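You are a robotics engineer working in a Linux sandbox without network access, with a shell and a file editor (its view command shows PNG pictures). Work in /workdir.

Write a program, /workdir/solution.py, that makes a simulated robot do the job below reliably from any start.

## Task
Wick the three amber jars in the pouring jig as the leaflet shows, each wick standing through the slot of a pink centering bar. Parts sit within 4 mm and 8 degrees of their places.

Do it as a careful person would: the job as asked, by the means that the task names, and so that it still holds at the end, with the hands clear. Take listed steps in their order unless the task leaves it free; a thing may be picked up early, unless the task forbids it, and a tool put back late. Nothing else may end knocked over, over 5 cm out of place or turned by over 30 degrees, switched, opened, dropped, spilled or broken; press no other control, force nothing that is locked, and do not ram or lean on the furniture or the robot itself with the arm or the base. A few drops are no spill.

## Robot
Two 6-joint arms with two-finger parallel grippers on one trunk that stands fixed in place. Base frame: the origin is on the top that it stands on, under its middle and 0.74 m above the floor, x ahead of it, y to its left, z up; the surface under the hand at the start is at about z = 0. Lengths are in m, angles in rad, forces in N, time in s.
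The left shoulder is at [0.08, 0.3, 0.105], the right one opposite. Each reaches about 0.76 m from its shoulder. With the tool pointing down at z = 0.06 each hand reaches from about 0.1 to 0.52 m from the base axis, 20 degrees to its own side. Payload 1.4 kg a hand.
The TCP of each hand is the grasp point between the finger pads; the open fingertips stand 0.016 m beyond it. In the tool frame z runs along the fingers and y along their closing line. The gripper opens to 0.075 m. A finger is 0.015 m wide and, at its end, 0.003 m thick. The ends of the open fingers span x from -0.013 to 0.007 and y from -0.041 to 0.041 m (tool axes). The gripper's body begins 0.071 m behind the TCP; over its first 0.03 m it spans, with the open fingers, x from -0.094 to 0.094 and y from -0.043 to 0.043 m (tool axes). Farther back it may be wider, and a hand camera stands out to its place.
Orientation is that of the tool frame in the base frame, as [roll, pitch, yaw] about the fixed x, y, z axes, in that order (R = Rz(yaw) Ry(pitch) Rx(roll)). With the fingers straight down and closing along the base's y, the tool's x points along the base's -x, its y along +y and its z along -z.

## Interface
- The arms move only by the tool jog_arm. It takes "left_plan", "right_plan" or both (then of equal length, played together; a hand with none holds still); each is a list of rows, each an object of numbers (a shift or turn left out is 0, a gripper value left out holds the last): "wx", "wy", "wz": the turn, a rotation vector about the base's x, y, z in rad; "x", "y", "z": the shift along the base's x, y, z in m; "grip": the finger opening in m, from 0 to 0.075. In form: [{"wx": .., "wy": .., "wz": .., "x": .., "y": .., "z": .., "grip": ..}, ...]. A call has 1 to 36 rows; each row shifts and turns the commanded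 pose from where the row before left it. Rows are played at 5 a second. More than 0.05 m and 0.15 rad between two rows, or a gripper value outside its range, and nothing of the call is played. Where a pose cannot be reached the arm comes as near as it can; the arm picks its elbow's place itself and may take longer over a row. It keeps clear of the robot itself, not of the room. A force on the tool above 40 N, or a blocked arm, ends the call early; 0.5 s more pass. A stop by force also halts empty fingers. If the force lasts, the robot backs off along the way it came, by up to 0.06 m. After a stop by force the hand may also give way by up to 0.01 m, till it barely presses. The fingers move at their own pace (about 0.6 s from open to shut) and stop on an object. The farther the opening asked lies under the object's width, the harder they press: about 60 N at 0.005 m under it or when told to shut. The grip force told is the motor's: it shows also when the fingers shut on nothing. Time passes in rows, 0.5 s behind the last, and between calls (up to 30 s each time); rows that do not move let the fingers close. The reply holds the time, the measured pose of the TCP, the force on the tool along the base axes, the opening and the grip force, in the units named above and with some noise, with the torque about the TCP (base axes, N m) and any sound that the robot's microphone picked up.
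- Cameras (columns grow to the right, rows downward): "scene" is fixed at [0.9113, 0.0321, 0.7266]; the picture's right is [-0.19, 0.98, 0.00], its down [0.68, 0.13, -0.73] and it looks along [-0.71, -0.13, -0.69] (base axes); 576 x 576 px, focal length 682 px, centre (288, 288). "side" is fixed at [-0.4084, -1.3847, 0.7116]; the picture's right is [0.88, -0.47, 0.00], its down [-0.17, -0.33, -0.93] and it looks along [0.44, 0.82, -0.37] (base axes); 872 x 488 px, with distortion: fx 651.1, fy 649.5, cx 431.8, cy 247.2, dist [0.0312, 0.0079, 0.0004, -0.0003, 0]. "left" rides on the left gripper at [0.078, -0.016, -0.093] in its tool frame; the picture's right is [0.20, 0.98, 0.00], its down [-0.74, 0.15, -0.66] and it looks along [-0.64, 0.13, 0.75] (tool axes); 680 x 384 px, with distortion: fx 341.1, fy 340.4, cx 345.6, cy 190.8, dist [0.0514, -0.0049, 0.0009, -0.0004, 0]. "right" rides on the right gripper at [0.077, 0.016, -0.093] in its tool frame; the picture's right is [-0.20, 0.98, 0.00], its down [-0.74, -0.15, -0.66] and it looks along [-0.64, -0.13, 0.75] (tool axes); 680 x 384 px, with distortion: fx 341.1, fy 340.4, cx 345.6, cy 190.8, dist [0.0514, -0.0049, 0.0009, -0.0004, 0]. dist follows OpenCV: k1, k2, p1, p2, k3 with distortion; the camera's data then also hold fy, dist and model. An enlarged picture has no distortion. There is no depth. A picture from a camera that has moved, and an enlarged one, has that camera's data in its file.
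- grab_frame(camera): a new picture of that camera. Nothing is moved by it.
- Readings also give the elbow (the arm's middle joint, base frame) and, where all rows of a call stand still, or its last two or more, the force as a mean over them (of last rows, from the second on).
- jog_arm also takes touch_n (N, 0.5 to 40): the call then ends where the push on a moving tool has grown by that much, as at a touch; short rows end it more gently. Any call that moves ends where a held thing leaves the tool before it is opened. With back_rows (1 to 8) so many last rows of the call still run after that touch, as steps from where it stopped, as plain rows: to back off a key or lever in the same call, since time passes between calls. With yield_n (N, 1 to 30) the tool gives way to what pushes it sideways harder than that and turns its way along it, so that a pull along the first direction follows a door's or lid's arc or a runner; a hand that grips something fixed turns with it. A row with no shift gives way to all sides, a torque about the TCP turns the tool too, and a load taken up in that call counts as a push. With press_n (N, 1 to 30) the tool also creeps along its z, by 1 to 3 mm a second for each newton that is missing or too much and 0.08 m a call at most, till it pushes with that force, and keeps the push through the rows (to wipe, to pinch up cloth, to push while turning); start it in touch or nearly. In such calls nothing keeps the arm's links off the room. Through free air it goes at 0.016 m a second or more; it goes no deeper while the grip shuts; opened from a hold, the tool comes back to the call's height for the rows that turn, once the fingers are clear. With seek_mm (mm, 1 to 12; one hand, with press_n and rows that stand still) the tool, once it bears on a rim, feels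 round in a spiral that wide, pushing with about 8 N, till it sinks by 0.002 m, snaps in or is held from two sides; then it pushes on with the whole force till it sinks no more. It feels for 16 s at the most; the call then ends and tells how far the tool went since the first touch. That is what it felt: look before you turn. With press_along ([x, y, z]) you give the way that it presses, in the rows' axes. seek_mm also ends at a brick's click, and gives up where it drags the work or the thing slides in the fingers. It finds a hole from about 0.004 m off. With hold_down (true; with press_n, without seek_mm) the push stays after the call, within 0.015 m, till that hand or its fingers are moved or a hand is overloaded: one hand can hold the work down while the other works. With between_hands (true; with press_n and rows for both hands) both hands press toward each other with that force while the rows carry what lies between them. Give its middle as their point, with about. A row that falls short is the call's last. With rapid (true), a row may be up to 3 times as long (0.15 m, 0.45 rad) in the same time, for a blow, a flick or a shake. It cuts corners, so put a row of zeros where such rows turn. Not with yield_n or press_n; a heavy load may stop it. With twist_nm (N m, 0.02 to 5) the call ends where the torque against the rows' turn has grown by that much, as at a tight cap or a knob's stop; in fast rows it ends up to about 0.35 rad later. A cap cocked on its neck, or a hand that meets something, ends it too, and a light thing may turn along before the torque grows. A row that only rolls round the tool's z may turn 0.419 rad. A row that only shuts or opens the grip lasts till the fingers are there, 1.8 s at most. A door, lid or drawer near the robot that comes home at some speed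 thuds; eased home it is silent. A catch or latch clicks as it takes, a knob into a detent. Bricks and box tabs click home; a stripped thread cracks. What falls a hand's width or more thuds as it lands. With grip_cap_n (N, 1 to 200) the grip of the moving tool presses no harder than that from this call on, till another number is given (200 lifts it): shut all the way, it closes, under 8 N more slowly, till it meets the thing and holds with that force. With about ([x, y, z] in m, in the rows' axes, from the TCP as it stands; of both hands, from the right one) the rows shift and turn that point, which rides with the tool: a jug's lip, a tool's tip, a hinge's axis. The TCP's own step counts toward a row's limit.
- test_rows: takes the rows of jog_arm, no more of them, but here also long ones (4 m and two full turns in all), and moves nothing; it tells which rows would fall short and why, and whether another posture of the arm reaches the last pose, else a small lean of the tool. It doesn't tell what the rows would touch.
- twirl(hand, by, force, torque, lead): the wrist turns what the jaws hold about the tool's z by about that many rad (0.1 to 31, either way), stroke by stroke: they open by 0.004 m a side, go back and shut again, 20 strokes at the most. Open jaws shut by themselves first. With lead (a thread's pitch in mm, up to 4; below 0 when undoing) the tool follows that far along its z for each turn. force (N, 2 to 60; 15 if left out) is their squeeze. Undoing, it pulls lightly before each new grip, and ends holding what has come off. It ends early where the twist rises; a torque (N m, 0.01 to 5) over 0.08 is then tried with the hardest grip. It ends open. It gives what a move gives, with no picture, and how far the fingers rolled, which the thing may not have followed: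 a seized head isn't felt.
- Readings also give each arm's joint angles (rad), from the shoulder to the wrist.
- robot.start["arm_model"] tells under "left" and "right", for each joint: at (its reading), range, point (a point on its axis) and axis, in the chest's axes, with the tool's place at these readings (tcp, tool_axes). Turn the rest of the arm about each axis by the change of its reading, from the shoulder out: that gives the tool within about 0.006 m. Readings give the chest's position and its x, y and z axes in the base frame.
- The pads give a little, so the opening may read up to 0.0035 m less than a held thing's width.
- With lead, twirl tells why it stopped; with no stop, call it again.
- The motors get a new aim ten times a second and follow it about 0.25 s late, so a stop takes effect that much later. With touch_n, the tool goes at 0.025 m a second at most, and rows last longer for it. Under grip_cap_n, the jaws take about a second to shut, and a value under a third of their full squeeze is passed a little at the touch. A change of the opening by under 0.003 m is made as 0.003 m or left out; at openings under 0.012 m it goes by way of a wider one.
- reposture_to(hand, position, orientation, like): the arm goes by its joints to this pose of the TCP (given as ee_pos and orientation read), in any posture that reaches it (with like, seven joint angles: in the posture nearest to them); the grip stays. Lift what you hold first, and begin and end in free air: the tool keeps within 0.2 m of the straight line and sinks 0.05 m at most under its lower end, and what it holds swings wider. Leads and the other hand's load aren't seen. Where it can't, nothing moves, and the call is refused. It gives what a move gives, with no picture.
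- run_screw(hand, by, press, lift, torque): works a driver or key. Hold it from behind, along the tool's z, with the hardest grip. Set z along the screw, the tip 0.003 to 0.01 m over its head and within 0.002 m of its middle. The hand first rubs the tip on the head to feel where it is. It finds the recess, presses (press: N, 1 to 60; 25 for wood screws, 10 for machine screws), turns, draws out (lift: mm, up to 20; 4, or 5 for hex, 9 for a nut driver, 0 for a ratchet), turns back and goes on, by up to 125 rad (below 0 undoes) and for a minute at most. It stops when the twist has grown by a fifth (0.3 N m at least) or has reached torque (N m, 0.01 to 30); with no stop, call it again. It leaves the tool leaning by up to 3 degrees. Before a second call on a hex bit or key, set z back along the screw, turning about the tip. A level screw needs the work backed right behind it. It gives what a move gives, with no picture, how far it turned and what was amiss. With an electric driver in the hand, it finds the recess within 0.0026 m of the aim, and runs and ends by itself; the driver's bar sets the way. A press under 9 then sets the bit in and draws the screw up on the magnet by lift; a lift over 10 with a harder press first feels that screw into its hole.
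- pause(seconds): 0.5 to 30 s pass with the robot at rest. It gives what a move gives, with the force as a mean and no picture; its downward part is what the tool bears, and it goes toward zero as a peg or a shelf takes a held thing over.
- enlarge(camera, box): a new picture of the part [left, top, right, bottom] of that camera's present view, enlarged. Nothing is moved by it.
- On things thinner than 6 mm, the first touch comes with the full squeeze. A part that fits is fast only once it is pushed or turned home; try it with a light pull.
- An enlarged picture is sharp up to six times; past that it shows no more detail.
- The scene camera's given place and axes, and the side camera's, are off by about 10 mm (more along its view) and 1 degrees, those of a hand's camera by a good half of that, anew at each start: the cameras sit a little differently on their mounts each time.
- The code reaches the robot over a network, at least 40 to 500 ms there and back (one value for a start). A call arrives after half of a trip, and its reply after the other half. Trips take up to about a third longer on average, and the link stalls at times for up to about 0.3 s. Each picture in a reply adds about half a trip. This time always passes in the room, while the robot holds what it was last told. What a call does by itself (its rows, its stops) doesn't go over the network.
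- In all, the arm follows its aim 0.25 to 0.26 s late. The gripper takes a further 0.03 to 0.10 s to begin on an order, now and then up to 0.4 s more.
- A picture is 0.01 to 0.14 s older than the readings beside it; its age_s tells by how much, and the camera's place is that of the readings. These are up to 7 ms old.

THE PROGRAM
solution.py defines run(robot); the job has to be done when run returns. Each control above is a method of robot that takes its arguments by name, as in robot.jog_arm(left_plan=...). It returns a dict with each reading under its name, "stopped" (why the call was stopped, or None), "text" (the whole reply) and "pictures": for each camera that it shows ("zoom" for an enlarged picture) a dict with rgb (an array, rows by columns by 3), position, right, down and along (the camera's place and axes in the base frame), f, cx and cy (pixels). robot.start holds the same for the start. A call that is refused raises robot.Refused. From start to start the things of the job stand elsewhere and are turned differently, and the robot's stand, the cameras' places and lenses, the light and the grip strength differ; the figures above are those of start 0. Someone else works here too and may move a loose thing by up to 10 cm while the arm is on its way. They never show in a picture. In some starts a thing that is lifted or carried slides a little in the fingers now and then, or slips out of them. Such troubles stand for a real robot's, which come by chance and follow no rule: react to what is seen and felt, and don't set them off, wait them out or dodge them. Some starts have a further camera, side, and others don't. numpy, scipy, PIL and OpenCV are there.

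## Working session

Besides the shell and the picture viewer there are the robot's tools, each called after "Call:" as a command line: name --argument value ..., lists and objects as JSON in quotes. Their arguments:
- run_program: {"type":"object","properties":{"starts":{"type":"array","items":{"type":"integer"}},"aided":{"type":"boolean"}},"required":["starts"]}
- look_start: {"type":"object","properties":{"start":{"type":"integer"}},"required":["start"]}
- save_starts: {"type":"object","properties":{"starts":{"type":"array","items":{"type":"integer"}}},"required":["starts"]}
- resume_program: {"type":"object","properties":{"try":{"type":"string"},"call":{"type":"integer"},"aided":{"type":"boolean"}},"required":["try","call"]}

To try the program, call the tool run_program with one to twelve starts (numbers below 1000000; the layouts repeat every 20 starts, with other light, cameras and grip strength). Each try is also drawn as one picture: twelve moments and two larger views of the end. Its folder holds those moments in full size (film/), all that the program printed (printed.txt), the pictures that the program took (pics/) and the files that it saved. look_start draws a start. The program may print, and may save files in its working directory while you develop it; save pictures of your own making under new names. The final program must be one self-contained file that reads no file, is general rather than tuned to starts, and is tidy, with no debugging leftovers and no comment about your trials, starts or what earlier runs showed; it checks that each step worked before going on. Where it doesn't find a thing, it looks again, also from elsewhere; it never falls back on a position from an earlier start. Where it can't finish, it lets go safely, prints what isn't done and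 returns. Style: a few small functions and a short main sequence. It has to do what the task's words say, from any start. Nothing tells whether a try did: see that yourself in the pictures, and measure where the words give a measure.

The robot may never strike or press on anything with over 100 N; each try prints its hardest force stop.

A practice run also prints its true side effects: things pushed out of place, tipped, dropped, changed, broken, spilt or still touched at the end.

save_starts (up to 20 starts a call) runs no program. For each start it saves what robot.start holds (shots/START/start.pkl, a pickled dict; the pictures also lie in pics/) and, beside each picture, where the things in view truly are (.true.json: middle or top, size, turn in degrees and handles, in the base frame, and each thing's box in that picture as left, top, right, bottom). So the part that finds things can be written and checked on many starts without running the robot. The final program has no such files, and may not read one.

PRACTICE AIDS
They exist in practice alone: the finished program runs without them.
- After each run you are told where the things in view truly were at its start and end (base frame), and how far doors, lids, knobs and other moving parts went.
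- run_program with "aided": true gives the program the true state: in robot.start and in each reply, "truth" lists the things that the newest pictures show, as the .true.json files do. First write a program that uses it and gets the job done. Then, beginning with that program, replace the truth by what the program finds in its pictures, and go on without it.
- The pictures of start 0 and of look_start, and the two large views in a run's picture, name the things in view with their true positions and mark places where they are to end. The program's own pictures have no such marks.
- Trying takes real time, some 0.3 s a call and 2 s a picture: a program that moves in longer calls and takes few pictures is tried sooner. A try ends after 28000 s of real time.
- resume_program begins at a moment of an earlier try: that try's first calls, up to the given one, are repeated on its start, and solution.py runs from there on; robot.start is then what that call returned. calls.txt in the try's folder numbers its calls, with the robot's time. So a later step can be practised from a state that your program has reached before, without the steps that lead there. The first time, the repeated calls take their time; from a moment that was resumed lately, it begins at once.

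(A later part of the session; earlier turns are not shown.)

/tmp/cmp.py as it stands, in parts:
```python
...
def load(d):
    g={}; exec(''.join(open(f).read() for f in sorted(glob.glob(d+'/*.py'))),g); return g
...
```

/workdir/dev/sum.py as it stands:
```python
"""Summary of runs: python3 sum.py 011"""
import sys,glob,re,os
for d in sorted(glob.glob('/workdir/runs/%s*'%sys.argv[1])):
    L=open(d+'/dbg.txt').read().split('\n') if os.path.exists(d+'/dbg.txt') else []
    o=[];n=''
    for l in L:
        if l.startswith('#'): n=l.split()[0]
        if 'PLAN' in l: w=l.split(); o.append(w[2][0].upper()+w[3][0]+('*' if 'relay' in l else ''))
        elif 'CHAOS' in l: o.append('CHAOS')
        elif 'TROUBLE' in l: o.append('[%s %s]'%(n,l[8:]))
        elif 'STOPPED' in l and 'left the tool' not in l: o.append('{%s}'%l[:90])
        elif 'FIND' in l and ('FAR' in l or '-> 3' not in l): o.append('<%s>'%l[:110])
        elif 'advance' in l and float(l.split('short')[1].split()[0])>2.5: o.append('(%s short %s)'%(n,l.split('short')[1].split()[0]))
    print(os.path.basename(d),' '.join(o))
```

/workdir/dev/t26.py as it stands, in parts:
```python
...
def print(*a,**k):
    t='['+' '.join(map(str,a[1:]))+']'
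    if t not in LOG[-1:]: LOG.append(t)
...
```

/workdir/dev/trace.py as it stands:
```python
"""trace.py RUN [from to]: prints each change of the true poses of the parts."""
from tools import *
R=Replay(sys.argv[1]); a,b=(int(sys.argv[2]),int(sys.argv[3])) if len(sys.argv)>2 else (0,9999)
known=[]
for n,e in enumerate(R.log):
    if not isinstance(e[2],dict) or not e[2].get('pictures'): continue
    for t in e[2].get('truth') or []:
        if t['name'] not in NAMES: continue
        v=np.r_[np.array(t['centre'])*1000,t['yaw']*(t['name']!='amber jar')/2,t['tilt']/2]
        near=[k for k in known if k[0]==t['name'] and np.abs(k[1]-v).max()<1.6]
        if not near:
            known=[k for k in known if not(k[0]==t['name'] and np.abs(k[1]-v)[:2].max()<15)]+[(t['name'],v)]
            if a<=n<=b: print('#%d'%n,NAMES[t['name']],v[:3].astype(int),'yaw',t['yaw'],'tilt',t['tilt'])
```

Call:
run_program --starts '[174,175,177,178,180,183,188,199]' --aided true

```text
start 174: the program ran to its end; ended at 624 s after 562 calls; force stops 0; side effects: none; picture: runs/032_start174/film.png
truly, at the start (base frame, m): amber jar middle [0.293, 0.206, 0.036], turned 11.0 degrees; wooden wick middle [0.395, -0.035, 0.058], turned -82.0 degrees; centering bar middle [0.334, -0.283, 0.02], turned -174.0 degrees; amber jar middle [0.378, 0.216, 0.03], turned 42.0 degrees; wooden wick middle [0.395, -0.095, 0.058], turned -100.0 degrees; centering bar middle [0.218, -0.334, 0.015], turned 52.0 degrees; amber jar middle [0.41, 0.096, 0.042], turned 28.0 degrees; wooden wick middle [0.395, -0.155, 0.058], turned -87.0 degrees; centering bar middle [0.454, -0.047, 0.02], turned 105.0 degrees; yellow tea towel middle [0.363, -0.492, 0.008], its own corners [[0.211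, -0.447, 0.001], [0.213, -0.578, 0.001], [0.258, -0.537, 0.006], [0.424, -0.384, 0.001]], 35% lying open; wicking board middle [0.355, -0.07, 0.01], turned -90.0 degrees; pouring jig middle [0.28, -0.07, 0.023], turned -90.0 degrees; leaflet middle [0.624, -0.052, 0.133], turned -90.0 degrees; orange t-shirt middle [0.131, 0.628, 0.032], its own corners (two of the hem, then the upper outer ends) [[0.135, 0.549, 0.001], [0.127, 0.621, 0.001], [0.229, 0.677, 0.001], [0.054, 0.573, 0.001]], the middle of its top edge [0.153, 0.712, 0.005], 20% lying open
truly, at the end (base frame, m): amber jar middle [0.28, -0.071, 0.048], turned -33.0 degrees; wooden wick middle [0.28, 0.018, 0.069], turned -91.0 degrees; centering bar middle [0.28, -0.071, 0.081], turned -89.0 degrees; amber jar middle [0.28, 0.019, 0.048], turned 14.0 degrees; wooden wick middle [0.281, -0.158, 0.069], turned -90.0 degrees; centering bar middle [0.28, -0.159, 0.081], turned -90.0 degrees; amber jar middle [0.28, -0.159, 0.048], turned -11.0 degrees; wooden wick middle [0.28, -0.07, 0.069], turned -89.0 degrees; centering bar middle [0.281, 0.019, 0.081], turned 90.0 degrees; yellow tea towel middle [0.363, -0.492, 0.008], its own corners [[0.211, -0.447, 0.001], [0.213, -0.578, 0.001], [0.258, -0.537, 0.006], [0.424, -0.384, 0.001]], 35% lying open; leaflet middle [0.624, -0.052, 0.133], turned -90.0 degrees; wicking board middle [0.355, -0.07, 0.01], turned -90.0 degrees; pouring jig middle [0.28, -0.07, 0.023], turned -90.0 degrees
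All jars are in place.
All wicks are in place.
All bars are in place.
cpu 98 s, calls 562, pictures 194

start 175: the program ran to its end; ended at 627 s after 617 calls; force stops 0; side effects: none; picture: runs/032_start175/film.png
truly, at the start (base frame, m): amber jar middle [0.319, 0.211, 0.035], turned 107.0 degrees; wooden wick middle [0.395, -0.035, 0.058], turned -82.0 degrees; centering bar middle [0.182, -0.187, 0.008], turned 124.0 degrees; amber jar middle [0.385, 0.13, 0.042], turned -90.0 degrees; wooden wick middle [0.395, -0.095, 0.058], turned -100.0 degrees; centering bar middle [0.224, -0.283, 0.02], turned -39.0 degrees; amber jar middle [0.405, -0.222, 0.042], turned -90.0 degrees; wooden wick middle [0.395, -0.155, 0.058], turned -87.0 degrees; centering bar middle [0.464, -0.122, 0.02], turned -121.0 degrees; yellow tea towel middle [0.363, -0.492, 0.008], its own corners [[0.211, -0.447, 0.001], [0.213, -0.578, 0.001], [0.258, -0.537, 0.006], [0.424, -0.384, 0.001]], 35% lying open; wicking board middle [0.355, -0.07, 0.01], turned -90.0 degrees; pouring jig middle [0.28, -0.07, 0.023], turned -90.0 degrees; leaflet middle [0.618, -0.084, 0.133], turned -92.0 degrees
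truly, at the end (base frame, m): amber jar middle [0.28, -0.071, 0.048], turned 58.0 degrees; wooden wick middle [0.28, 0.018, 0.069], turned -89.0 degrees; centering bar middle [0.281, -0.159, 0.081], turned 90.0 degrees; amber jar middle [0.28, 0.017, 0.048], turned -105.0 degrees; wooden wick middle [0.281, -0.07, 0.069], turned -90.0 degrees; centering bar middle [0.28, -0.071, 0.081], turned 90.0 degrees; amber jar middle [0.281, -0.159, 0.048], turned -24.0 degrees; wooden wick middle [0.28, -0.158, 0.069], turned -90.0 degrees; centering bar middle [0.28, 0.017, 0.081], turned -90.0 degrees; yellow tea towel middle [0.363, -0.492, 0.008], its own corners [[0.211, -0.447, 0.001], [0.213, -0.578, 0.001], [0.258, -0.537, 0.006], [0.424, -0.384, 0.001]], 35% lying open; wicking board middle [0.355, -0.07, 0.01], turned -90.0 degrees; leaflet middle [0.618, -0.084, 0.133], turned -92.0 degrees; pouring jig middle [0.28, -0.07, 0.023], turned -90.0 degrees
All jars are in place.
All wicks are in place.
All bars are in place.
cpu 93 s, calls 617, pictures 199

start 177: the program ran to its end; ended at 622 s after 623 calls; force stops 0; side effects: none; picture: runs/032_start177/film.png
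truly, at the start (base frame, m): amber jar middle [0.326, 0.328, 0.03], turned -133.0 degrees; wooden wick middle [0.395, 0.065, 0.058], turned -82.0 degrees; centering bar middle [0.196, -0.218, 0.015], turned 167.0 degrees; amber jar middle [0.424, 0.2, 0.042], turned -13.0 degrees; wooden wick middle [0.395, 0.005, 0.058], turned -100.0 degrees; centering bar middle [0.19, -0.155, 0.011], turned 164.0 degrees; amber jar middle [0.476, 0.02, 0.042], turned 62.0 degrees; wooden wick middle [0.395, -0.055, 0.058], turned -87.0 degrees; centering bar middle [0.372, -0.217, 0.02], turned 42.0 degrees; yellow tea towel middle [0.363, -0.392, 0.008], its own corners [[0.211, -0.347, 0.001], [0.213, -0.478, 0.001], [0.258, -0.437, 0.006], [0.424, -0.284, 0.001]], 35% lying open; wicking board middle [0.355, 0.03, 0.01], turned -90.0 degrees; pouring jig middle [0.28, 0.03, 0.023], turned -90.0 degrees; leaflet middle [0.625, 0.03, 0.133], turned -90.0 degrees
truly, at the end (base frame, m): amber jar middle [0.28, 0.029, 0.048], turned 177.0 degrees; wooden wick middle [0.281, 0.119, 0.069], turned -92.0 degrees; centering bar middle [0.28, -0.059, 0.081], turned -90.0 degrees; amber jar middle [0.28, 0.119, 0.048], turned -54.0 degrees; wooden wick middle [0.281, 0.029, 0.069], turned -91.0 degrees; centering bar middle [0.28, 0.119, 0.081], turned 90.0 degrees; amber jar middle [0.28, -0.059, 0.048], turned 76.0 degrees; wooden wick middle [0.279, -0.058, 0.069], turned -91.0 degrees; centering bar middle [0.28, 0.029, 0.081], turned 90.0 degrees; yellow tea towel middle [0.363, -0.392, 0.008], its own corners [[0.211, -0.347, 0.001], [0.213, -0.478, 0.001], [0.258, -0.437, 0.006], [0.424, -0.284, 0.001]], 35% lying open; wicking board middle [0.355, 0.03, 0.01], turned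 -90.0 degrees; leaflet middle [0.625, 0.03, 0.133], turned -90.0 degrees; pouring jig middle [0.28, 0.03, 0.023], turned -90.0 degrees
All jars are in place.
All wicks are in place.
All bars are in place.
cpu 99 s, calls 623, pictures 195

start 178: the program ran to its end; ended at 677 s after 616 calls; force stops 0; side effects: none; picture: runs/032_start178/film.png
truly, at the start (base frame, m): amber jar middle [0.285, 0.13, 0.042], turned -90.0 degrees; wooden wick middle [0.395, -0.035, 0.058], turned -82.0 degrees; centering bar middle [0.34, -0.271, 0.02], turned 119.0 degrees; amber jar middle [0.45, 0.099, 0.042], turned 167.0 degrees; wooden wick middle [0.395, -0.095, 0.058], turned -100.0 degrees; centering bar middle [0.185, -0.159, 0.008], turned -63.0 degrees; amber jar middle [0.366, 0.052, 0.042], turned 178.0 degrees; wooden wick middle [0.395, -0.155, 0.058], turned -87.0 degrees; centering bar middle [0.448, -0.062, 0.02], turned 79.0 degrees; yellow tea towel middle [0.363, -0.492, 0.008], its own corners [[0.211, -0.447, 0.001], [0.213, -0.578, 0.001], [0.258, -0.537, 0.006], [0.424, -0.384, 0.001]], 35% lying open; wicking board middle [0.355, -0.07, 0.01], turned -90.0 degrees; pouring jig middle [0.28, -0.07, 0.023], turned -90.0 degrees; leaflet middle [0.623, -0.094, 0.133], turned -88.0 degrees; orange t-shirt middle [0.131, 0.628, 0.032], its own corners (two of the hem, then the upper outer ends) [[0.135, 0.549, 0.001], [0.127, 0.621, 0.001], [0.229, 0.677, 0.001], [0.054, 0.573, 0.001]], the middle of its top edge [0.153, 0.712, 0.005], 20% lying open
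truly, at the end (base frame, m): amber jar middle [0.28, -0.071, 0.048], turned -113.0 degrees; wooden wick middle [0.28, 0.018, 0.069], turned -90.0 degrees; centering bar middle [0.28, -0.159, 0.081], turned -90.0 degrees; amber jar middle [0.28, 0.019, 0.048], turned 141.0 degrees; wooden wick middle [0.28, -0.07, 0.069], turned -90.0 degrees; centering bar middle [0.28, 0.019, 0.081], turned -90.0 degrees; amber jar middle [0.28, -0.159, 0.048], turned 175.0 degrees; wooden wick middle [0.279, -0.158, 0.069], turned -89.0 degrees; centering bar middle [0.28, -0.071, 0.081], turned 90.0 degrees; yellow tea towel middle [0.363, -0.492, 0.008], its own corners [[0.211, -0.447, 0.001], [0.213, -0.578, 0.001], [0.258, -0.537, 0.006], [0.424, -0.384, 0.001]], 35% lying open; leaflet middle [0.623, -0.094, 0.133], turned -88.0 degrees; wicking board middle [0.355, -0.07, 0.01], turned -90.0 degrees; pouring jig middle [0.28, -0.07, 0.023], turned -90.0 degrees
Trouble: a jar is not where it was
All jars are in place.
All wicks are in place.
All bars are in place.
cpu 109 s, calls 616, pictures 200

start 180: the program ran to its end; ended at 727 s after 627 calls; force stops 0; side effects: none; picture: runs/032_start180/film.png
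truly, at the start (base frame, m): amber jar middle [0.291, 0.152, 0.042], turned -158.0 degrees; wooden wick middle [0.395, -0.035, 0.058], turned -82.0 degrees; centering bar middle [0.224, -0.346, 0.012], turned -9.0 degrees; amber jar middle [0.385, 0.13, 0.042], turned -90.0 degrees; wooden wick middle [0.395, -0.095, 0.058], turned -100.0 degrees; centering bar middle [0.331, -0.295, 0.02], turned -88.0 degrees; amber jar middle [0.405, 0.04, 0.042], turned -90.0 degrees; wooden wick middle [0.395, -0.155, 0.058], turned -87.0 degrees; centering bar middle [0.462, -0.291, 0.02], turned -27.0 degrees; yellow tea towel middle [0.363, -0.492, 0.008], its own corners [[0.211, -0.447, 0.001], [0.213, -0.578, 0.001], [0.258, -0.537, 0.006], [0.424, -0.384, 0.001]], 35% lying open; wicking board middle [0.355, -0.07, 0.01], turned -90.0 degrees; pouring jig middle [0.28, -0.07, 0.023], turned -90.0 degrees; leaflet middle [0.636, -0.065, 0.133], turned -91.0 degrees
truly, at the end (base frame, m): amber jar middle [0.28, -0.071, 0.048], turned -176.0 degrees; wooden wick middle [0.281, 0.018, 0.069], turned -89.0 degrees; centering bar middle [0.281, 0.017, 0.081], turned 90.0 degrees; amber jar middle [0.28, 0.017, 0.048], turned -125.0 degrees; wooden wick middle [0.28, -0.07, 0.069], turned -90.0 degrees; centering bar middle [0.281, -0.071, 0.081], turned -90.0 degrees; amber jar middle [0.28, -0.159, 0.048], turned -110.0 degrees; wooden wick middle [0.28, -0.158, 0.069], turned -90.0 degrees; centering bar middle [0.28, -0.159, 0.081], turned 90.0 degrees; yellow tea towel middle [0.363, -0.492, 0.008], its own corners [[0.211, -0.447, 0.001], [0.213, -0.578, 0.001], [0.258, -0.537, 0.006], [0.424, -0.384, 0.001]], 35% lying open; wicking board middle [0.355, -0.07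, 0.01], turned -90.0 degrees; leaflet middle [0.636, -0.065, 0.133], turned -91.0 degrees; pouring jig middle [0.28, -0.07, 0.023], turned -90.0 degrees
All jars are in place.
All wicks are in place.
All bars are in place.
cpu 116 s, calls 627, pictures 215

start 183: the program ran to its end; ended at 1484 s after 1056 calls; force stops 0; side effects: none; picture: runs/032_start183/film.png
truly, at the start (base frame, m): amber jar middle [0.135, 0.008, 0.03], turned 134.0 degrees; wooden wick middle [0.345, 0.015, 0.058], turned -82.0 degrees; centering bar middle [0.266, -0.24, 0.02], turned -179.0 degrees; amber jar middle [0.332, 0.092, 0.042], turned 72.0 degrees; wooden wick middle [0.345, -0.045, 0.058], turned -100.0 degrees; centering bar middle [0.147, -0.169, 0.008], turned 83.0 degrees; amber jar middle [0.428, -0.056, 0.042], turned -100.0 degrees; wooden wick middle [0.345, -0.105, 0.058], turned -87.0 degrees; centering bar middle [0.409, -0.23, 0.02], turned -99.0 degrees; yellow tea towel middle [0.313, -0.442, 0.008], its own corners [[0.161, -0.397, 0.001], [0.163, -0.528, 0.001], [0.208, -0.487, 0.006], [0.374, -0.334, 0.001]], 35% lying open; wicking board middle [0.305, -0.02, 0.01], turned -90.0 degrees; leaflet middle [0.58, -0.034, 0.133], turned -91.0 degrees; pouring jig middle [0.23, -0.02, 0.023], turned -90.0 degrees
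truly, at the end (base frame, m): amber jar middle [0.231, -0.109, 0.048], turned 88.0 degrees; wooden wick middle [0.23, 0.067, 0.069], turned -90.0 degrees; centering bar middle [0.231, -0.021, 0.081], turned -90.0 degrees; amber jar middle [0.23, 0.067, 0.048], turned 79.0 degrees; wooden wick middle [0.231, -0.109, 0.069], turned -91.0 degrees; centering bar middle [0.231, 0.067, 0.081], turned -90.0 degrees; amber jar middle [0.231, -0.021, 0.048], turned -41.0 degrees; wooden wick middle [0.231, -0.02, 0.069], turned -90.0 degrees; centering bar middle [0.23, -0.109, 0.081], turned -90.0 degrees; yellow tea towel middle [0.313, -0.442, 0.008], its own corners [[0.161, -0.397, 0.001], [0.163, -0.528, 0.001], [0.208, -0.487, 0.006], [0.374, -0.334, 0.001]], 35% lying open; wicking board middle [0.305, -0.02, 0.01], turned -90.0 degrees; leaflet middle [0.58, -0.034, 0.133], turned -91.0 degrees; pouring jig middle [0.23, -0.02, 0.023], turned -90.0 degrees
Trouble: a wick is not where it was
Trouble: no wick can be taken where it lies
Trouble: no wick can be taken where it lies
Trouble: the bar does not go down
Trouble: the bar does not go down
Trouble: the bar does not go down
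Trouble: a bar is not where it was
Trouble: the right arm cannot reach its aim
All jars are in place.
All wicks are in place.
All bars are in place.
cpu 178 s, calls 1056, pictures 348

start 188: the program ran to its end; ended at 891 s after 1047 calls; force stops 0; side effects: none; picture: runs/032_start188/film.png
truly, at the start (base frame, m): amber jar middle [0.295, 0.144, 0.039], turned 82.0 degrees; wooden wick middle [0.345, -0.085, 0.058], turned -82.0 degrees; centering bar middle [0.29, -0.367, 0.02], turned -50.0 degrees; amber jar middle [0.384, 0.023, 0.042], turned -34.0 degrees; wooden wick middle [0.345, -0.145, 0.058], turned -100.0 degrees; centering bar middle [0.137, -0.312, 0.012], turned 85.0 degrees; amber jar middle [0.417, -0.215, 0.042], turned -26.0 degrees; wooden wick middle [0.345, -0.205, 0.058], turned -87.0 degrees; centering bar middle [0.373, -0.359, 0.02], turned 52.0 degrees; wicking board middle [0.305, -0.12, 0.01], turned -90.0 degrees; pouring jig middle [0.23, -0.12, 0.023], turned -90.0 degrees; leaflet middle [0.584, -0.081, 0.133], turned -90.0 degrees; yellow tea towel middle [0.313, -0.542, 0.008], its own corners [[0.161, -0.497, 0.001], [0.163, -0.628, 0.001], [0.208, -0.587, 0.006], [0.374, -0.434, 0.001]], 35% lying open; orange t-shirt middle [0.081, 0.578, 0.032], its own corners (two of the hem, then the upper outer ends) [[0.085, 0.499, 0.001], [0.077, 0.571, 0.001], [0.179, 0.627, 0.001], [0.004, 0.523, 0.001]], the middle of its top edge [0.103, 0.662, 0.005], 20% lying open
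truly, at the end (base frame, m): amber jar middle [0.23, -0.033, 0.048], turned 49.0 degrees; wooden wick middle [0.23, -0.12, 0.069], turned -90.0 degrees; centering bar middle [0.23, -0.033, 0.081], turned 90.0 degrees; amber jar middle [0.231, -0.121, 0.048], turned -10.0 degrees; wooden wick middle [0.231, -0.208, 0.069], turned -90.0 degrees; centering bar middle [0.231, -0.209, 0.081], turned -90.0 degrees; amber jar middle [0.231, -0.209, 0.048], turned 2.0 degrees; wooden wick middle [0.231, -0.032, 0.069], turned -90.0 degrees; centering bar middle [0.231, -0.121, 0.081], turned 90.0 degrees; yellow tea towel middle [0.313, -0.542, 0.008], its own corners [[0.161, -0.497, 0.001], [0.163, -0.628, 0.001], [0.208, -0.587, 0.006], [0.374, -0.434, 0.001]], 35% lying open; leaflet middle [0.584, -0.081, 0.133], turned -90.0 degrees; wicking board middle [0.305, -0.12, 0.01], turned -90.0 degrees; pouring jig middle [0.23, -0.12, 0.023], turned -90.0 degrees
All jars are in place.
All wicks are in place.
All bars are in place.
cpu 138 s, calls 1047, pictures 225

start 199: the program ran to its end; ended at 763 s after 866 calls; force stops 0; side effects: none; picture: runs/032_start199/film.png
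truly, at the start (base frame, m): amber jar middle [0.254, 0.346, 0.038], turned 85.0 degrees; wooden wick middle [0.345, 0.115, 0.058], turned -82.0 degrees; centering bar middle [0.167, -0.191, 0.008], turned -11.0 degrees; amber jar middle [0.371, 0.207, 0.042], turned 165.0 degrees; wooden wick middle [0.345, 0.055, 0.058], turned -100.0 degrees; centering bar middle [0.281, -0.15, 0.02], turned -77.0 degrees; amber jar middle [0.37, -0.132, 0.042], turned -170.0 degrees; wooden wick middle [0.345, -0.005, 0.058], turned -87.0 degrees; centering bar middle [0.424, 0.028, 0.02], turned 168.0 degrees; yellow tea towel middle [0.313, -0.342, 0.008], its own corners [[0.161, -0.297, 0.001], [0.163, -0.428, 0.001], [0.208, -0.387, 0.006], [0.374, -0.234, 0.001]], 35% lying open; wicking board middle [0.305, 0.08, 0.01], turned -90.0 degrees; leaflet middle [0.582, 0.077, 0.133], turned -91.0 degrees; pouring jig middle [0.23, 0.08, 0.023], turned -90.0 degrees
truly, at the end (base frame, m): amber jar middle [0.23, 0.079, 0.048], turned -7.0 degrees; wooden wick middle [0.232, 0.168, 0.069], turned -89.0 degrees; centering bar middle [0.23, -0.009, 0.081], turned 90.0 degrees; amber jar middle [0.23, 0.169, 0.048], turned 141.0 degrees; wooden wick middle [0.229, 0.08, 0.069], turned -89.0 degrees; centering bar middle [0.23, 0.079, 0.081], turned -89.0 degrees; amber jar middle [0.23, -0.009, 0.048], turned -143.0 degrees; wooden wick middle [0.23, -0.008, 0.069], turned -90.0 degrees; centering bar middle [0.231, 0.169, 0.081], turned 90.0 degrees; yellow tea towel middle [0.313, -0.342, 0.008], its own corners [[0.161, -0.297, 0.001], [0.163, -0.428, 0.001], [0.208, -0.387, 0.006], [0.374, -0.234, 0.001]], 35% lying open; wicking board middle [0.305, 0.08, 0.01],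 turned -90.0 degrees; leaflet middle [0.582, 0.077, 0.133], turned -91.0 degrees; pouring jig middle [0.23, 0.08, 0.023], turned -90.0 degrees
Trouble: a bar has been moved
Trouble: the right arm cannot reach its aim
All jars are in place.
All wicks are in place.
All bars are in place.
cpu 110 s, calls 866, pictures 226
```

```bash
cd /workdir; python3 dev/sum.py 032; python3 dev/trace.py 032_start183 | tail -n +18; grep -n -A60 "PLAN.*wick" runs/032_start183/dbg.txt | grep -v "settle\|fix\|grip" | head -50 | cut -c1-200
```

```text
032_start174 Lj Lj Lj Rw Rw Rw Rb Rb (#479 short 3.1) Lb
032_start175 Rj Lj Lj Rw Rw Rw Rb Rb Rb
032_start177 Lj Lj Rj Lw Rw Lw Rb Lb Rb
032_start178 Lj [#38 a jar is not where it was] Lj Lj Rj Rw Rw Lw Rb Lb Rb
032_start180 Lj Lj Rj Rw Rw Rw Rb Rb Rb* Rb
032_start183 Rj Lj Rj Rw Rw [#310 a wick is not where it was] <#323 FIND wick 2 -> 3 FAR(188 -107 21)> Lw [#379 no wick can be taken where it lies] <#384 FIND wick 2 -> 3 FAR(188 -103 21)> [#384 no wick can be taken where it lies] Lw Rb Rb Lb (#636 short 4.7) (#637 short 4.5) (#647 short 10.5) (#666 short 10.2) [#666 the bar does not go down] Lb (#719 short 8.9) (#733 short 9.0) (#745 short 9.8) [#745 the bar does not go down] Lb (#796 short 9.9) (#810 short 10.1) (#826 short 9.7) [#826 the bar does not go down] Lw Lb [#930 a bar is not where it was] Rb [#964 the right arm cannot reach its aim] Rb
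032_start188 Rj Lj Rj Rw Rw Rw Rb (#452 short 2.6) (#454 short 3.7) Rb Rb* Rb
032_start199 Lj Lj Rj Lw Lw Rw Lb Rb [#553 a bar has been moved] Rb Rb [#783 the right arm cannot reach its aim] Rb
#193 jar [230 -21  48] yaw -40.0 tilt 0
#219 wick [ 230 -109  140] yaw -90.0 tilt 1
#228 wick [ 231 -107  134] yaw -89.0 tilt 0
#252 wick [ 231 -108   69] yaw -90.0 tilt 0
#279 wick [228 -21 139] yaw -90.0 tilt 0
#288 wick [231 -20 133] yaw -91.0 tilt 0
#310 wick [230 -19  69] yaw -91.0 tilt 0
#342 wick [229  70 138] yaw -90.0 tilt 0
#350 wick [229  67 135] yaw -92.0 tilt 0
#373 wick [230  67  69] yaw -93.0 tilt 0
#406 wick [232 -19 139] yaw -90.0 tilt 1
#410 wick [230 -21 135] yaw -90.0 tilt 1
#437 wick [231 -21  69] yaw -90.0 tilt 0
#470 bar [230 -22 135] yaw -91.0 tilt 0
#476 bar [231 -21 133] yaw -90.0 tilt 0
#507 bar [231 -21  81] yaw -90.0 tilt 0
#541 bar [ 229 -106  137] yaw -90.0 tilt 1
#549 bar [ 231 -108  132] yaw -90.0 tilt 1
#577 jar [ 231 -109   48] yaw 88.0 tilt 0
#577 bar [ 230 -109   81] yaw -90.0 tilt 0
#609 bar [231  69 134] yaw 90.0 tilt 8
#616 bar [232  65 130] yaw 89.0 tilt 6
#640 wick [232  62  69] yaw -91.0 tilt 0
#640 bar [232  65 132] yaw 89.0 tilt 1
#652 bar [230  67 137] yaw 89.0 tilt 2
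#659 bar [231  68 131] yaw 89.0 tilt 1
#665 bar [232  66 131] yaw 89.0 tilt 2
#680 bar [337 181  20] yaw 155.0 tilt 0
#709 bar [231  69 134] yaw 90.0 tilt 1
#717 bar [230  67 131] yaw 89.0 tilt 1
#725 bar [229  67 136] yaw 89.0 tilt 0
#731 bar [231  67 132] yaw 90.0 tilt 1
#739 bar [230  69 135] yaw 90.0 tilt 0
#743 bar [231  68 133] yaw 90.0 tilt 1
#759 bar [334 181  20] yaw 155.0 tilt 0
#786 bar [230  68 135] yaw 90.0 tilt 1
#794 bar [232  68 132] yaw 89.0 tilt 0
#801 bar [231  69 134] yaw 90.0 tilt 0
#808 bar [231  67 132] yaw 89.0 tilt 0
#816 bar [230  68 134] yaw 89.0 tilt 1
#824 bar [231  66 132] yaw 89.0 tilt 1
#842 wick [234  61  69] yaw -90.0 tilt 0
#842 bar [335 179  20] yaw 155.0 tilt 0
#891 wick [229  69 138] yaw -90.0 tilt 1
#895 wick [230  67 134] yaw -91.0 tilt 0
#918 wick [231  68  69] yaw -92.0 tilt 0
#963 bar [233  68 133] yaw -91.0 tilt 11
#976 bar [ 335 -220   20] yaw -156.0 tilt 0
#1005 bar [228  70 134] yaw -90.0 tilt 0
#1012 bar [230  69 132] yaw -90.0 tilt 0
#1041 bar [231  67  81] yaw -90.0 tilt 0
73:#199 PLAN right wick [365. -27.  58.] -> [251. -91.  69.]  g1 cost 1.3
76-#204   look hand [-0.3 -0.1 0.1|-0.1 0.1 0.1] | wick 0.96 err(-0.1 0.0 0.0 y-2 t0/0 z58) d[-0.0 0.2 0.2|-0.2 0.0 -3.2]
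78-#208   look hand [-0.3 0.1 -0.0|-0.0 0.0 0.0] | wick 0.96 err(-0.0 -0.0 -0.1 y-1 t0/0 z58) d[-0.1 -0.1 -0.1|-0.1 -0.1 0.9]
79-#211 #216   advance short 0.2 [-0.1 1.5 -0.2|-0.0 -0.1 0.0]
82-#220   look hand [-0.1 -0.3 0.2|-0.0 0.0 0.0] | wick 0.88 err(-0.5 0.2 0.3 y-1 t0/1 z140) held[-0.7 0.1 -1.5|0.1 0.1 0.4] | jar 1.01 err(0.2 0.3 -0.1 t0/0 z48) d[0.1 0.0 -0.2|0.1 -0.1 0.0]
84-#228   look hand [0.1 0.6 0.2|-0.0 -0.0 -0.0] | wick 0.84 err(-0.1 -0.5 -0.1 y-1 t0/0 z134) held[-0.7 0.1 -1.7|0.0 0.1 0.2] | jar 0.99 err(0.3 0.1 -0.2 t0/0 z48) d[-0.1 -0.2 -0.2|0.1 -0.0 0.0]
85-#231 #249   advance short 0.1 [0.5 0.1 -0.3|0.0 0.0 -0.3]
87-#252   look hand [-0.4 0.2 0.0|-0.1 -0.0 0.1] | wick 0.72 err(-0.6 0.0 -0.3 y0 t0/0 z69) d[0.1 0.9 -0.5|-0.0 -0.1 0.0]
90:#259 PLAN right wick [366. -86.  58.] -> [250.  -3.  69.]  g2 cost 1.7
93-#263   look hand [-0.1 0.0 0.4|-0.0 0.1 -0.1] | wick 0.95 err(-0.3 -0.0 0.4 y-2 t0/0 z58) d[-0.6 0.1 0.2|-0.1 0.1 -3.6]
95-#267   look hand [-0.1 -0.3 -0.2|-0.0 0.1 0.1] | wick 0.97 err(-0.2 0.1 0.3 y-2 t0/0 z58) d[0.1 -0.1 -0.1|-0.1 -0.1 0.5]
96-#270 #276   advance short -0.7 [0.4 -0.1 0.7|-0.0 -0.1 -0.2]
99-#280   look hand [0.3 0.3 0.1|0.0 -0.1 -0.0] | wick 0.53 err(-0.7 -0.2 -0.2 y1 t0/0 z139) held[0.0 0.3 -1.8|-0.0 -0.2 -0.4] | jar 0.94 err(-0.2 0.1 -0.1 t0/0 z48) d[0.0 0.2 -0.1|-0.0 -0.1 0.0]
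101-#288   look hand [-0.2 -0.1 0.0|0.0 0.0 -0.0] | wick 0.48 err(-1.0 -0.5 -0.7 y1 t0/0 z133) held[-0.1 0.4 -1.3|0.1 -0.3 -0.7] | jar 0.94 err(-0.3 0.2 -0.2 t0/0 z48) d[0.0 0.1 -0.1|0.1 -0.1 -0.0]
102-#291 #307   advance short -0.1 [0.5 0.4 -0.1|0.1 0.1 0.0]
104-#310   look hand [0.0 0.0 -0.0|0.0 0.0 0.0] | wick 0.30 err(-0.1 -0.5 -0.4 y1 t0/0 z69) d[-0.2 0.5 -0.3|0.1 -0.0 -0.0]
105-TROUBLE a wick is not where it was
110-#323 FIND wick 2 -> 3 FAR(188 -107 21)
111:#323 PLAN left wick [365.  33.  58.] -> [249.  85.  69.]  g3 cost 1.9
114-#328   look hand [-0.5 0.1 -0.0|-0.0 -0.1 -0.0] | wick 0.92 err(0.0 0.1 -0.1 y2 t0/0 z58) d[-0.0 -0.2 -0.2|-0.1 -0.1 2.1]
116-#331   look hand [0.4 -0.4 0.3|-0.0 -0.0 0.1] | wick 0.90 err(0.1 0.7 -0.2 y2 t0/0 z58) d[0.5 -0.1 -0.1|-0.1 0.0 -0.3]
117-#333 #339   advance short -0.1 [-0.8 -1.6 0.2|0.1 -0.0 0.1]
120-#343   look hand [-0.1 0.3 -0.0|0.0 0.1 0.0] | wick 0.67 err(-0.3 -0.1 -0.9 y1 t0/0 z138) held[1.3 -0.2 -0.2|-0.8 -0.1 -1.3] | jar 0.93 err(0.0 0.3 -0.1 t1/0 z48) d[0.1 0.1 -0.1|-0.2 -1.2 0.0]
122-#350   look hand [0.2 -0.3 0.1|0.1 0.0 0.1] | wick 0.71 err(0.4 0.5 0.1 y3 t0/0 z135) held[1.7 -0.5 -1.0|-1.2 -0.2 -2.1] | jar 0.91 err(0.1 0.5 0.0 t1/0 z48) d[-0.1 0.2 0.1|-0.4 -1.2 -0.0]
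123-#352 #370   advance short 0.0 [-0.1 0.3 0.0|-0.1 0.2 0.1]
125-#373   look hand [-0.4 0.4 0.2|0.0 0.1 0.0] | wick 0.69 err(0.8 0.7 -0.2 y3 t0/0 z69) d[0.6 0.8 -0.2|0.2 0.2 0.0]
128-TROUBLE no wick can be taken where it lies
131-#384 FIND wick 2 -> 3 FAR(188 -103 21)
132-TROUBLE no wick can be taken where it lies
135-#389 FOUND IN PLACE wick err(1.4 5.4 0.4 y-20 t0/0 z69)
136:#389 PLAN left wick [251.   4.  69.] -> [250.  -3.  69.]  g4 cost 2.6
139-#393   look hand [-0.3 -0.4 0.4|-0.1 0.1 0.1] | wick 0.61 err(-0.3 2.0 -0.7 y-13 t1/0 z69) d[3.7 -0.4 -1.1|-0.0 0.9 7.2]
141-#396   look hand [-0.5 0.2 -0.0|-0.0 -0.0 -0.0] | wick 0.64 err(-0.2 0.6 -0.8 y-7 t0/0 z69) d[1.4 0.4 -0.0|0.1 -0.0 6.2]
142-#398 #403   advance short -0.1 [0.7 -0.8 0.0|0.1 0.2 0.0]
145-#407   look hand [-0.1 0.3 -0.0|0.0 -0.0 0.0] | wick 0.63 err(-0.1 0.6 -0.9 y-0 t1/1 z139) held[-1.9 0.1 -0.1|0.1 -1.0 0.1] | jar 0.72 err(-0.0 0.6 0.2 t1/0 z48) d[0.5 0.0 0.4|-1.2 0.7 0.0]
147-#410   look hand [0.2 0.1 -0.1|0.0 0.0 0.0] | wick 0.62 err(-1.2 1.5 -1.7 y0 t0/1 z135) held[-0.8 0.1 -0.4|0.1 -0.8 0.1] | jar 0.68 err(-0.0 0.9 0.3 t1/0 z48) d[0.2 0.1 0.2|-1.0 0.6 -0.0]
149-#416   look hand [-0.2 0.2 0.1|-0.0 -0.0 0.0] | wick 0.60 err(-0.8 0.3 -1.6 y-0 t0/0 z135) held[-1.5 0.1 -0.1|-0.1 -0.8 0.1] | jar 0.71 err(-0.1 1.0 0.3 t1/0 z48) d[0.0 0.1 -0.1|-1.1 0.5 -0.0]
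150-#417 #434   advance short -1.2 [0.8 -0.3 0.9|0.2 -0.0 -0.1]
152-#437   look hand [-0.0 -0.2 -0.0|-0.0 -0.0 0.1] | wick 0.69 err(-0.4 -0.4 -0.7 y-0 t0/0 z69) d[1.0 0.8 0.5|0.0 -0.0 0.0]
155-#451 PLAN right bar [ 289. -224.   19.] -> [250.  -3.  81.]  g4 cost 2.6
158-#455   look hand [0.0 -0.2 0.1|-0.1 0.0 -0.0] | bar 0.86 err(0.1 -0.3 0.1 y0 t0/0 z20) d[-0.6 1.0 1.4|-0.4 0.1 -0.2]
160-#459   look hand [0.4 0.4 0.4|-0.1 0.0 -0.1] | bar 0.88 err(0.2 -0.2 0.2 y0 t0/0 z20) d[0.0 0.1 0.2|-0.2 0.2 -0.1]
161-#462 #467   advance short -0.4 [-0.5 0.0 0.4|0.2 0.1 -0.3]
164-#471   look hand [0.6 0.1 0.2|0.0 -0.1 -0.0] | bar 0.56 err(-0.2 -0.1 -0.4 y0 t1/0 z135) held[0.4 0.0 0.1|-0.4 -0.6 -0.1] | jar 0.89 err(-0.1 0.2 -0.1 t0/0 z48) d[-0.6 -0.4 -0.4|-0.0 0.2 0.0] | wi
166-#476   look hand [-0.0 -0.4 -0.4|-0.0 -0.1 0.0] | bar 0.59 err(-0.2 -0.5 -0.4 y0 t0/0 z133) held[0.6 -0.0 -0.2|-0.4 -0.4 0.0] | jar 0.91 err(-0.1 0.1 -0.3 t0/0 z48) d[-0.1 -0.0 -0.2|-0.1 -0.0 0.0]
167-#479 #487   advance short -0.1 [0.0 0.0 0.1|-0.0 -0.2 -0.1]
168-#487 #494   advance short -0.2 [0.1 0.0 0.1|0.1 0.0 -0.0]
169-#494 #496   advance short 0.2 [-0.8 -0.5 -0.0|-0.1 -0.1 -0.1]
170-#496 #499   advance short 0.1 [-0.1 -0.4 -0.0|-0.1 -0.4 0.1]
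171-#499 #501   advance short -0.0 [-1.4 -0.3 -0.1|0.1 -0.2 -0.2]
```

```bash
cd /workdir && awk '/^#5[89][0-9] PLAN/{p=1} p' runs/032_start183/dbg.txt | grep -v "settle\|fix" | head -48 | sed 's/hand \[[^]]*\]//' | cut -c1-260; cd dev; OMP_NUM_THREADS=1 python3 snap.py 032_start183 310 610 641
```

```text
#591 PLAN left bar [ 168. -154.    6.] -> [249.  85.  81.]  g5 cost 19.8
#593   grip 46.2 -> 45.9 [0.1 0.0 -0.1|-0.0 0.0 0.0]
#596   look  | bar 0.89 err(-0.0 -0.5 -0.3 y0 t0/0 z8) d[1.1 -0.1 1.2|0.2 0.3 0.2]
#599   look  | bar 0.89 err(-0.1 -0.3 -0.2 y0 t0/0 z8) d[0.2 0.1 0.1|0.2 0.1 0.0]
#600 #606   advance short -0.1 [0.7 -0.1 0.1|-0.0 -0.0 0.2]
#607   grip 0.0 -> 24.4 [-1.3 2.9 -0.8|-1.2 -0.1 -0.7]
#610   look  | bar 0.50 err(-0.6 2.8 2.6 y1 t5/8 z134) held[1.3 -0.7 -0.8|1.1 4.4 -1.1] | jar 0.90 err(0.1 0.6 -0.2 t0/0 z48) d[-0.0 0.0 -0.2|0.1 0.3 0.0] | wick 0.32 err(-0.2 0.7 -0.2 y3 t0/0 z69) d[0.0 0.0 0.0|0.0 -0.0 -0.0]
#616   look  | bar 0.43 err(-1.9 3.5 2.2 y1 t1/6 z130) held[1.7 -0.7 -1.5|1.8 4.7 -0.9] | jar 1.08 err(0.1 0.1 -0.5 t0/0 z48) d[0.3 -0.3 -0.3|0.1 0.1 -0.0] | wick 0.32 err(-0.2 0.7 -0.2 y3 t0/0 z69) d[0.0 0.0 0.0|0.0 -0.0 -0.0]
#617 #623   advance short 0.3 [-0.3 0.0 -0.2|0.1 -0.1 0.1]
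#623 #629   advance short -0.5 [0.3 0.1 0.4|-0.3 0.1 -0.1]
#629 #632   advance short 0.5 [-1.1 0.5 -0.1|-0.1 -0.3 0.1]
#632 #636   advance short 0.4 [-0.3 0.7 0.2|0.0 -0.1 0.0]
#636 #637   advance short 4.7 [-2.7 1.2 -4.6|-0.2 -4.8 0.2]
#637 #638   advance short 4.5 [-1.1 0.9 -4.5|-0.3 -2.5 0.0]
#641   look  | bar 0.54 err(-0.7 0.6 0.8 y1 t1/1 z132) held[-0.1 -0.2 0.6|1.3 5.2 -0.7] | jar 1.08 err(0.3 -0.0 -0.8 t0/0 z48) d[0.3 0.1 -0.3|0.1 0.0 -0.0] | wick 0.32 err(-1.2 5.7 -0.2 y1 t0/0 z69) d[0.0 0.0 0.0|0.0 -0.0 -0.0]
#646   look  | bar 0.54 err(-0.3 1.1 0.3 y1 t0/2 z131) held[-0.3 -0.2 0.9|1.1 5.0 -0.7] | jar 1.07 err(0.4 0.1 -0.9 t0/0 z48) d[-0.1 0.1 -0.1|0.0 0.0 -0.0] | wick 0.32 err(-1.2 5.7 -0.2 y1 t0/0 z69) d[0.0 0.0 0.0|0.0 -0.0 -0.0]
#647 #650   advance short 10.5 [-4.8 0.5 -9.6|-0.3 -0.7 0.3]
#653   look  | bar 0.52 err(-0.7 0.7 0.0 y1 t0/2 z137) held[-0.3 -0.2 1.0|1.2 4.9 -0.7] | jar 1.13 err(0.5 0.1 -0.9 t0/0 z48) d[0.1 0.1 -0.0|-0.0 -0.0 -0.0] | wick 0.32 err(-1.2 6.7 -0.2 y1 t0/0 z69) d[0.0 0.0 0.0|0.0 -0.0 -0.0]
#659   look  | bar 0.57 err(-0.7 1.3 0.7 y1 t0/1 z131) held[-0.2 -0.2 0.8|1.2 5.2 -0.7] | jar 1.02 err(0.4 0.2 -0.8 t0/0 z48) d[-0.1 0.0 0.1|0.2 0.0 -0.0] | wick 0.32 err(-1.2 6.7 -0.2 y1 t0/0 z69) d[0.0 0.0 0.0|0.0 -0.0 -0.0]
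#665   look  | bar 0.53 err(-0.2 1.6 0.8 y1 t0/2 z131) held[-0.4 -0.2 1.0|1.1 5.0 -0.7] | jar 1.07 err(0.4 0.5 -0.8 t0/0 z48) d[-0.2 0.2 0.0|0.0 -0.0 0.0] | wick 0.32 err(-1.2 6.7 -0.2 y1 t0/0 z69) d[0.0 0.0 0.0|0.0 -0.0 -0.0]
#666 #669   advance short 10.2 [-5.1 1.0 -9.2|-0.5 -0.9 0.1]
TROUBLE the bar does not go down
#671 #677   advance short 0.5 [-0.1 0.3 -0.5|-0.1 -0.1 0.1]
#678   grip 35.0 -> 35.3 [1.2 0.4 1.3|0.1 0.3 -0.1]
#684   grip 75.0 -> 74.9 [-0.4 -0.2 0.2|-0.1 -0.0 0.1]
#686   grip 75.0 -> 74.9 [0.0 0.0 0.0|0.0 0.0 -0.0]
#690 FIND bar 2 -> 3 err(1.1 -0.1 -2.4 y-0 t1/0 z20)
#690 PLAN left bar [357. 199.  18.] -> [249.  85.  81.]  g2 cost 5.5
#691   grip 42.0 -> 41.9 [-0.1 0.4 -0.4|0.0 -0.3 -0.1]
#694   look  | bar 0.31 err(0.3 -0.1 -0.2 y-0 t1/0 z20) d[0.7 0.3 2.2|-0.9 -0.1 0.1]
#698   look  | bar 0.38 err(-0.2 -0.7 0.6 y-0 t1/0 z20) d[0.2 0.8 0.8|-1.2 -0.4 -0.1]
#701 #706   advance short 0.6 [-0.1 0.3 -0.6|-0.2 0.1 -0.0]
#707   grip 0.0 -> 23.4 [0.8 -0.5 0.8|0.0 -0.0 0.0]
#710   look  | bar 0.60 err(0.0 0.1 0.4 y1 t1/1 z134) held[-0.2 -0.2 2.9|-0.3 -0.4 -1.0] | jar 0.85 err(0.9 -0.3 0.5 t1/0 z48) d[0.8 -0.2 1.3|0.0 -1.0 0.0] | wick 0.70 err(-0.9 6.6 -1.2 y1 t0/0 z69) d[0.1 0.3 -1.0|0.2 0.2 0.0]
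#717   look  | bar 0.49 err(0.1 0.2 0.2 y0 t1/1 z131) held[-0.5 -0.1 3.4|-0.2 -0.9 -0.5] | jar 0.87 err(0.8 -0.3 0.6 t1/0 z48) d[0.0 -0.0 0.1|-0.1 -1.1 0.0] | wick 0.70 err(-1.0 6.6 -1.5 y1 t0/0 z69) d[-0.0 -0.1 -0.3|0.1 0.0 0.0]
#719 #723   advance short 8.9 [2.7 0.0 -8.9|-0.0 0.1 0.2]
#726   look  | bar 0.57 err(-0.0 0.6 -0.0 y1 t0/0 z136) held[-0.5 -0.1 3.3|-0.4 -0.9 -0.6] | jar 0.81 err(0.4 -0.0 0.6 t1/0 z48) d[-0.5 -0.1 -0.0|-0.5 -0.5 0.0] | wick 0.70 err(-0.5 5.8 -1.6 y1 t0/0 z69) d[-0.2 0.5 -0.1|0.1 -0.0 0.0]
#731   look  | bar 0.61 err(0.1 0.4 -0.3 y-0 t0/1 z132) held[-0.6 -0.1 3.4|-0.2 -0.9 -0.4] | jar 0.87 err(0.9 -0.1 0.5 t1/0 z48) d[0.4 0.3 -0.0|-0.2 -1.0 0.0] | wick 0.70 err(-0.7 6.0 -1.7 y1 t0/0 z69) d[-0.1 -0.2 -0.0|0.2 -0.0 0.0]
#733 #737   advance short 9.0 [2.2 -1.2 -9.0|-0.4 0.1 0.2]
#740   look  | bar 0.55 err(-0.6 0.4 -0.8 y0 t0/0 z135) held[-0.5 -0.1 3.3|-0.3 -0.9 -0.5] | jar 0.81 err(0.8 -0.2 0.5 t1/0 z48) d[-0.0 -0.1 -0.1|-0.2 -1.0 0.0] | wick 0.69 err(-1.5 6.2 -1.6 y1 t0/0 z69) d[-0.2 0.1 0.1|0.2 -0.0 0.0]
#743   look  | bar 0.62 err(0.1 0.0 -0.5 y-0 t0/1 z133) held[-0.6 -0.1 3.3|-0.3 -0.8 -0.4] | jar 0.83 err(0.9 -0.1 0.5 t1/0 z48) d[0.0 0.1 -0.0|-0.3 -1.1 0.0] | wick 0.70 err(-1.5 6.4 -1.6 y1 t0/0 z69) d[-0.2 0.0 0.0|0.2 -0.0 0.0]
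#745 #749   advance short 9.8 [1.2 -0.5 -9.8|-0.1 0.2 0.2]
TROUBLE the bar does not go down
#751 #756   advance short 0.2 [0.6 0.2 -0.1|0.2 -0.0 -0.2]
#757   grip 35.0 -> 35.3 [0.2 -0.2 0.1|-0.0 0.0 0.3]
#763   grip 75.0 -> 74.9 [-0.2 -0.2 0.1|-0.1 -0.0 0.1]
#767 FIND bar 2 -> 3 err(0.4 -0.9 -0.4 y1 t1/0 z20)
#767 PLAN left bar [353. 198.  20.] -> [249.  85.  81.]  g6 cost 8.0
#310   look hand [0.0 0.0 -0.0|0.0 0.0 0.0] | wick 0.30 err(-0.1 -0.5 -0.4 y1 t0/0 z69) d[-0.2 0.5 -0.3|0.1 -0.0 -0.0]
#610   look hand [0.0 0.0 0.0|-0.0 -0.0 -0.0] | bar 0.50 err(-0.6 2.8 2.6 y1 t5/8 z134) held[1.3 -0.7 -0.8|1.1 4.4 -1.1] | jar 0.90 err(0.1 0.6 -0.2 t0/0 z48) d[-0.0 0.0 -0.2|0.1 0.3 0.0] | wick 0.32 err(-0.2 0.7 -0.2 y3 t0/0 z69) d[0.0 0.0 0.0|0.0 -0.0 -0.0]
#641   look hand [-0.0 0.0 -0.0|-0.0 0.0 0.0] | bar 0.54 err(-0.7 0.6 0.8 y1 t1/1 z132) held[-0.1 -0.2 0.6|1.3 5.2 -0.7] | jar 1.08 err(0.3 -0.0 -0.8 t0/0 z48) d[0.3 0.1 -0.3|0.1 0.0 -0.0] | wick 0.32 err(-1.2 5.7 -0.2 y1 t0/0 z69) d[0.0 0.0 0.0|0.0 -0.0 -0.0]
```

View /workdir/view/a.png

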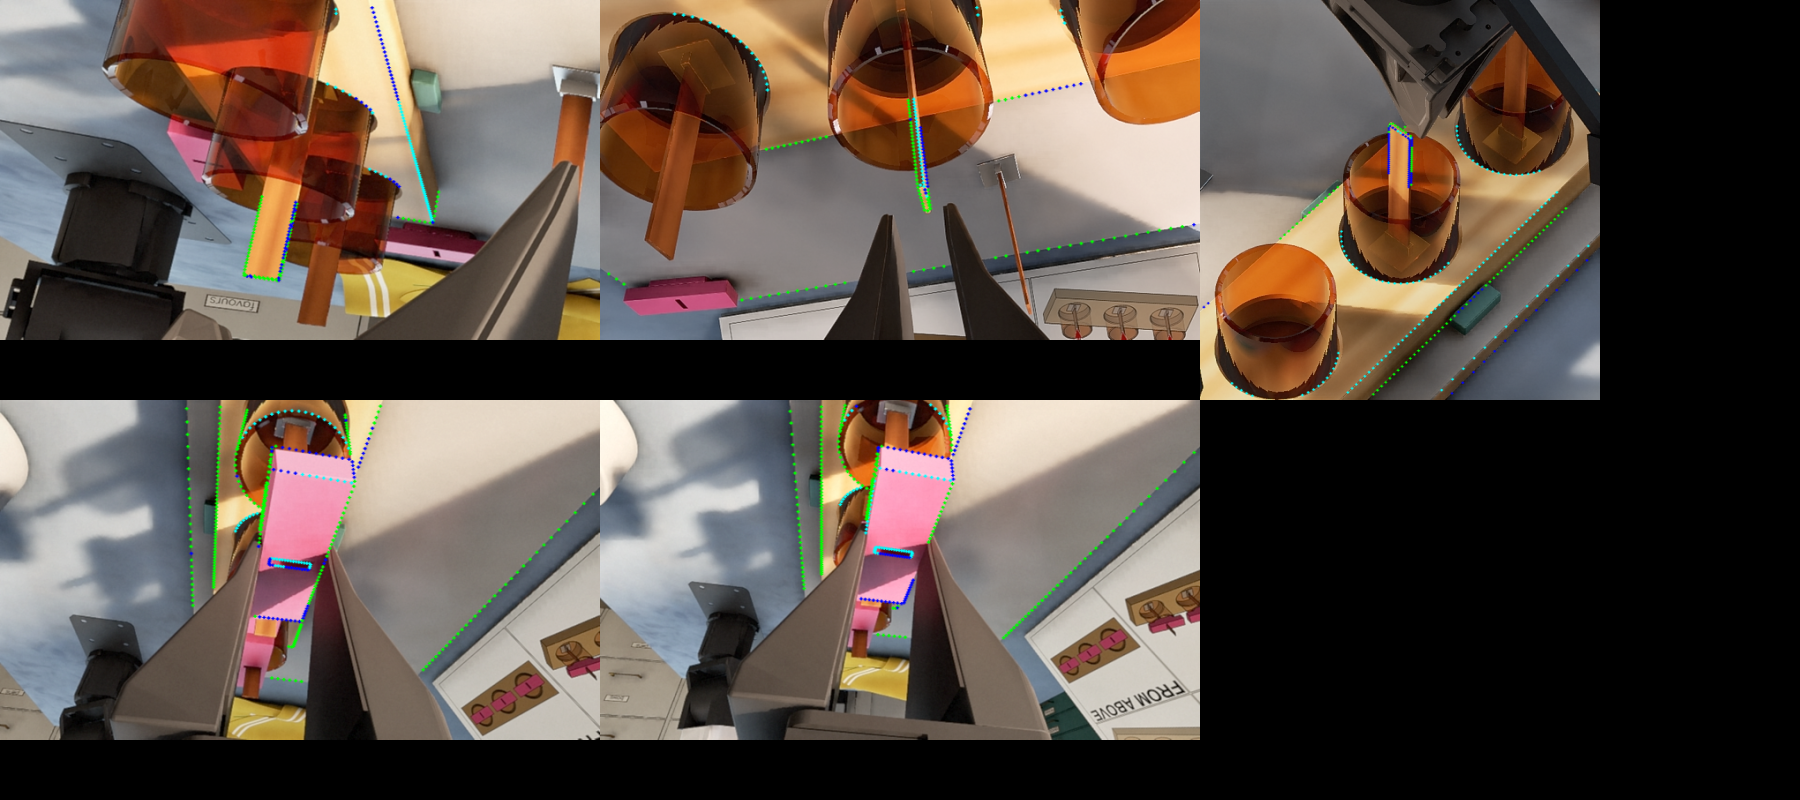

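```bash
cd /workdir && cat dev/pics.py; python3 - <<'E'
import pickle
L=pickle.load(open('/workdir/runs/032_start183/log.pkl','rb'))
for n in list(range(309,314))+list(range(608,614))+list(range(710,714)):
    e=L['log'][n]; print(n,e[0],{k:v for k,v in e[1].items() if 'plan' not in k})
s=[s for s in L['snaps'] if s['n']==610][0]; print(s['scene_ok'])
E
```

```text
"""pics.py RUN n...: tiles the pictures with these numbers"""
from tools import *
d=glob.glob(f'/workdir/runs/{sys.argv[1]}*')[0]; ims=[]
for n in sys.argv[2:]:
    f=glob.glob(f'{d}/pics/{int(n):03d}_*.png')[0]; im=cv2.imread(f); cv2.putText(im,os.path.basename(f),(10,30),0,1,(255,255,0),2); ims.append(im)
tile(ims,3,size=(560,380))
309 jog_arm {}
310 enlarge {'camera': 'left', 'box': [2, 48, 251, 188]}
311 enlarge {'camera': 'right', 'box': [129, 0, 547, 236]}
312 enlarge {'camera': 'scene', 'box': [224, 293, 340, 409]}
313 grab_frame {'camera': 'left'}
608 jog_arm {}
609 grab_frame {'camera': 'left'}
610 enlarge {'camera': 'left', 'box': [65, 0, 637, 323]}
611 jog_arm {}
612 jog_arm {}
613 jog_arm {}
710 enlarge {'camera': 'left', 'box': [87, 0, 613, 297]}
711 enlarge {'camera': 'right', 'box': [420, 80, 680, 227]}
712 jog_arm {}
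713 jog_arm {}
True
```

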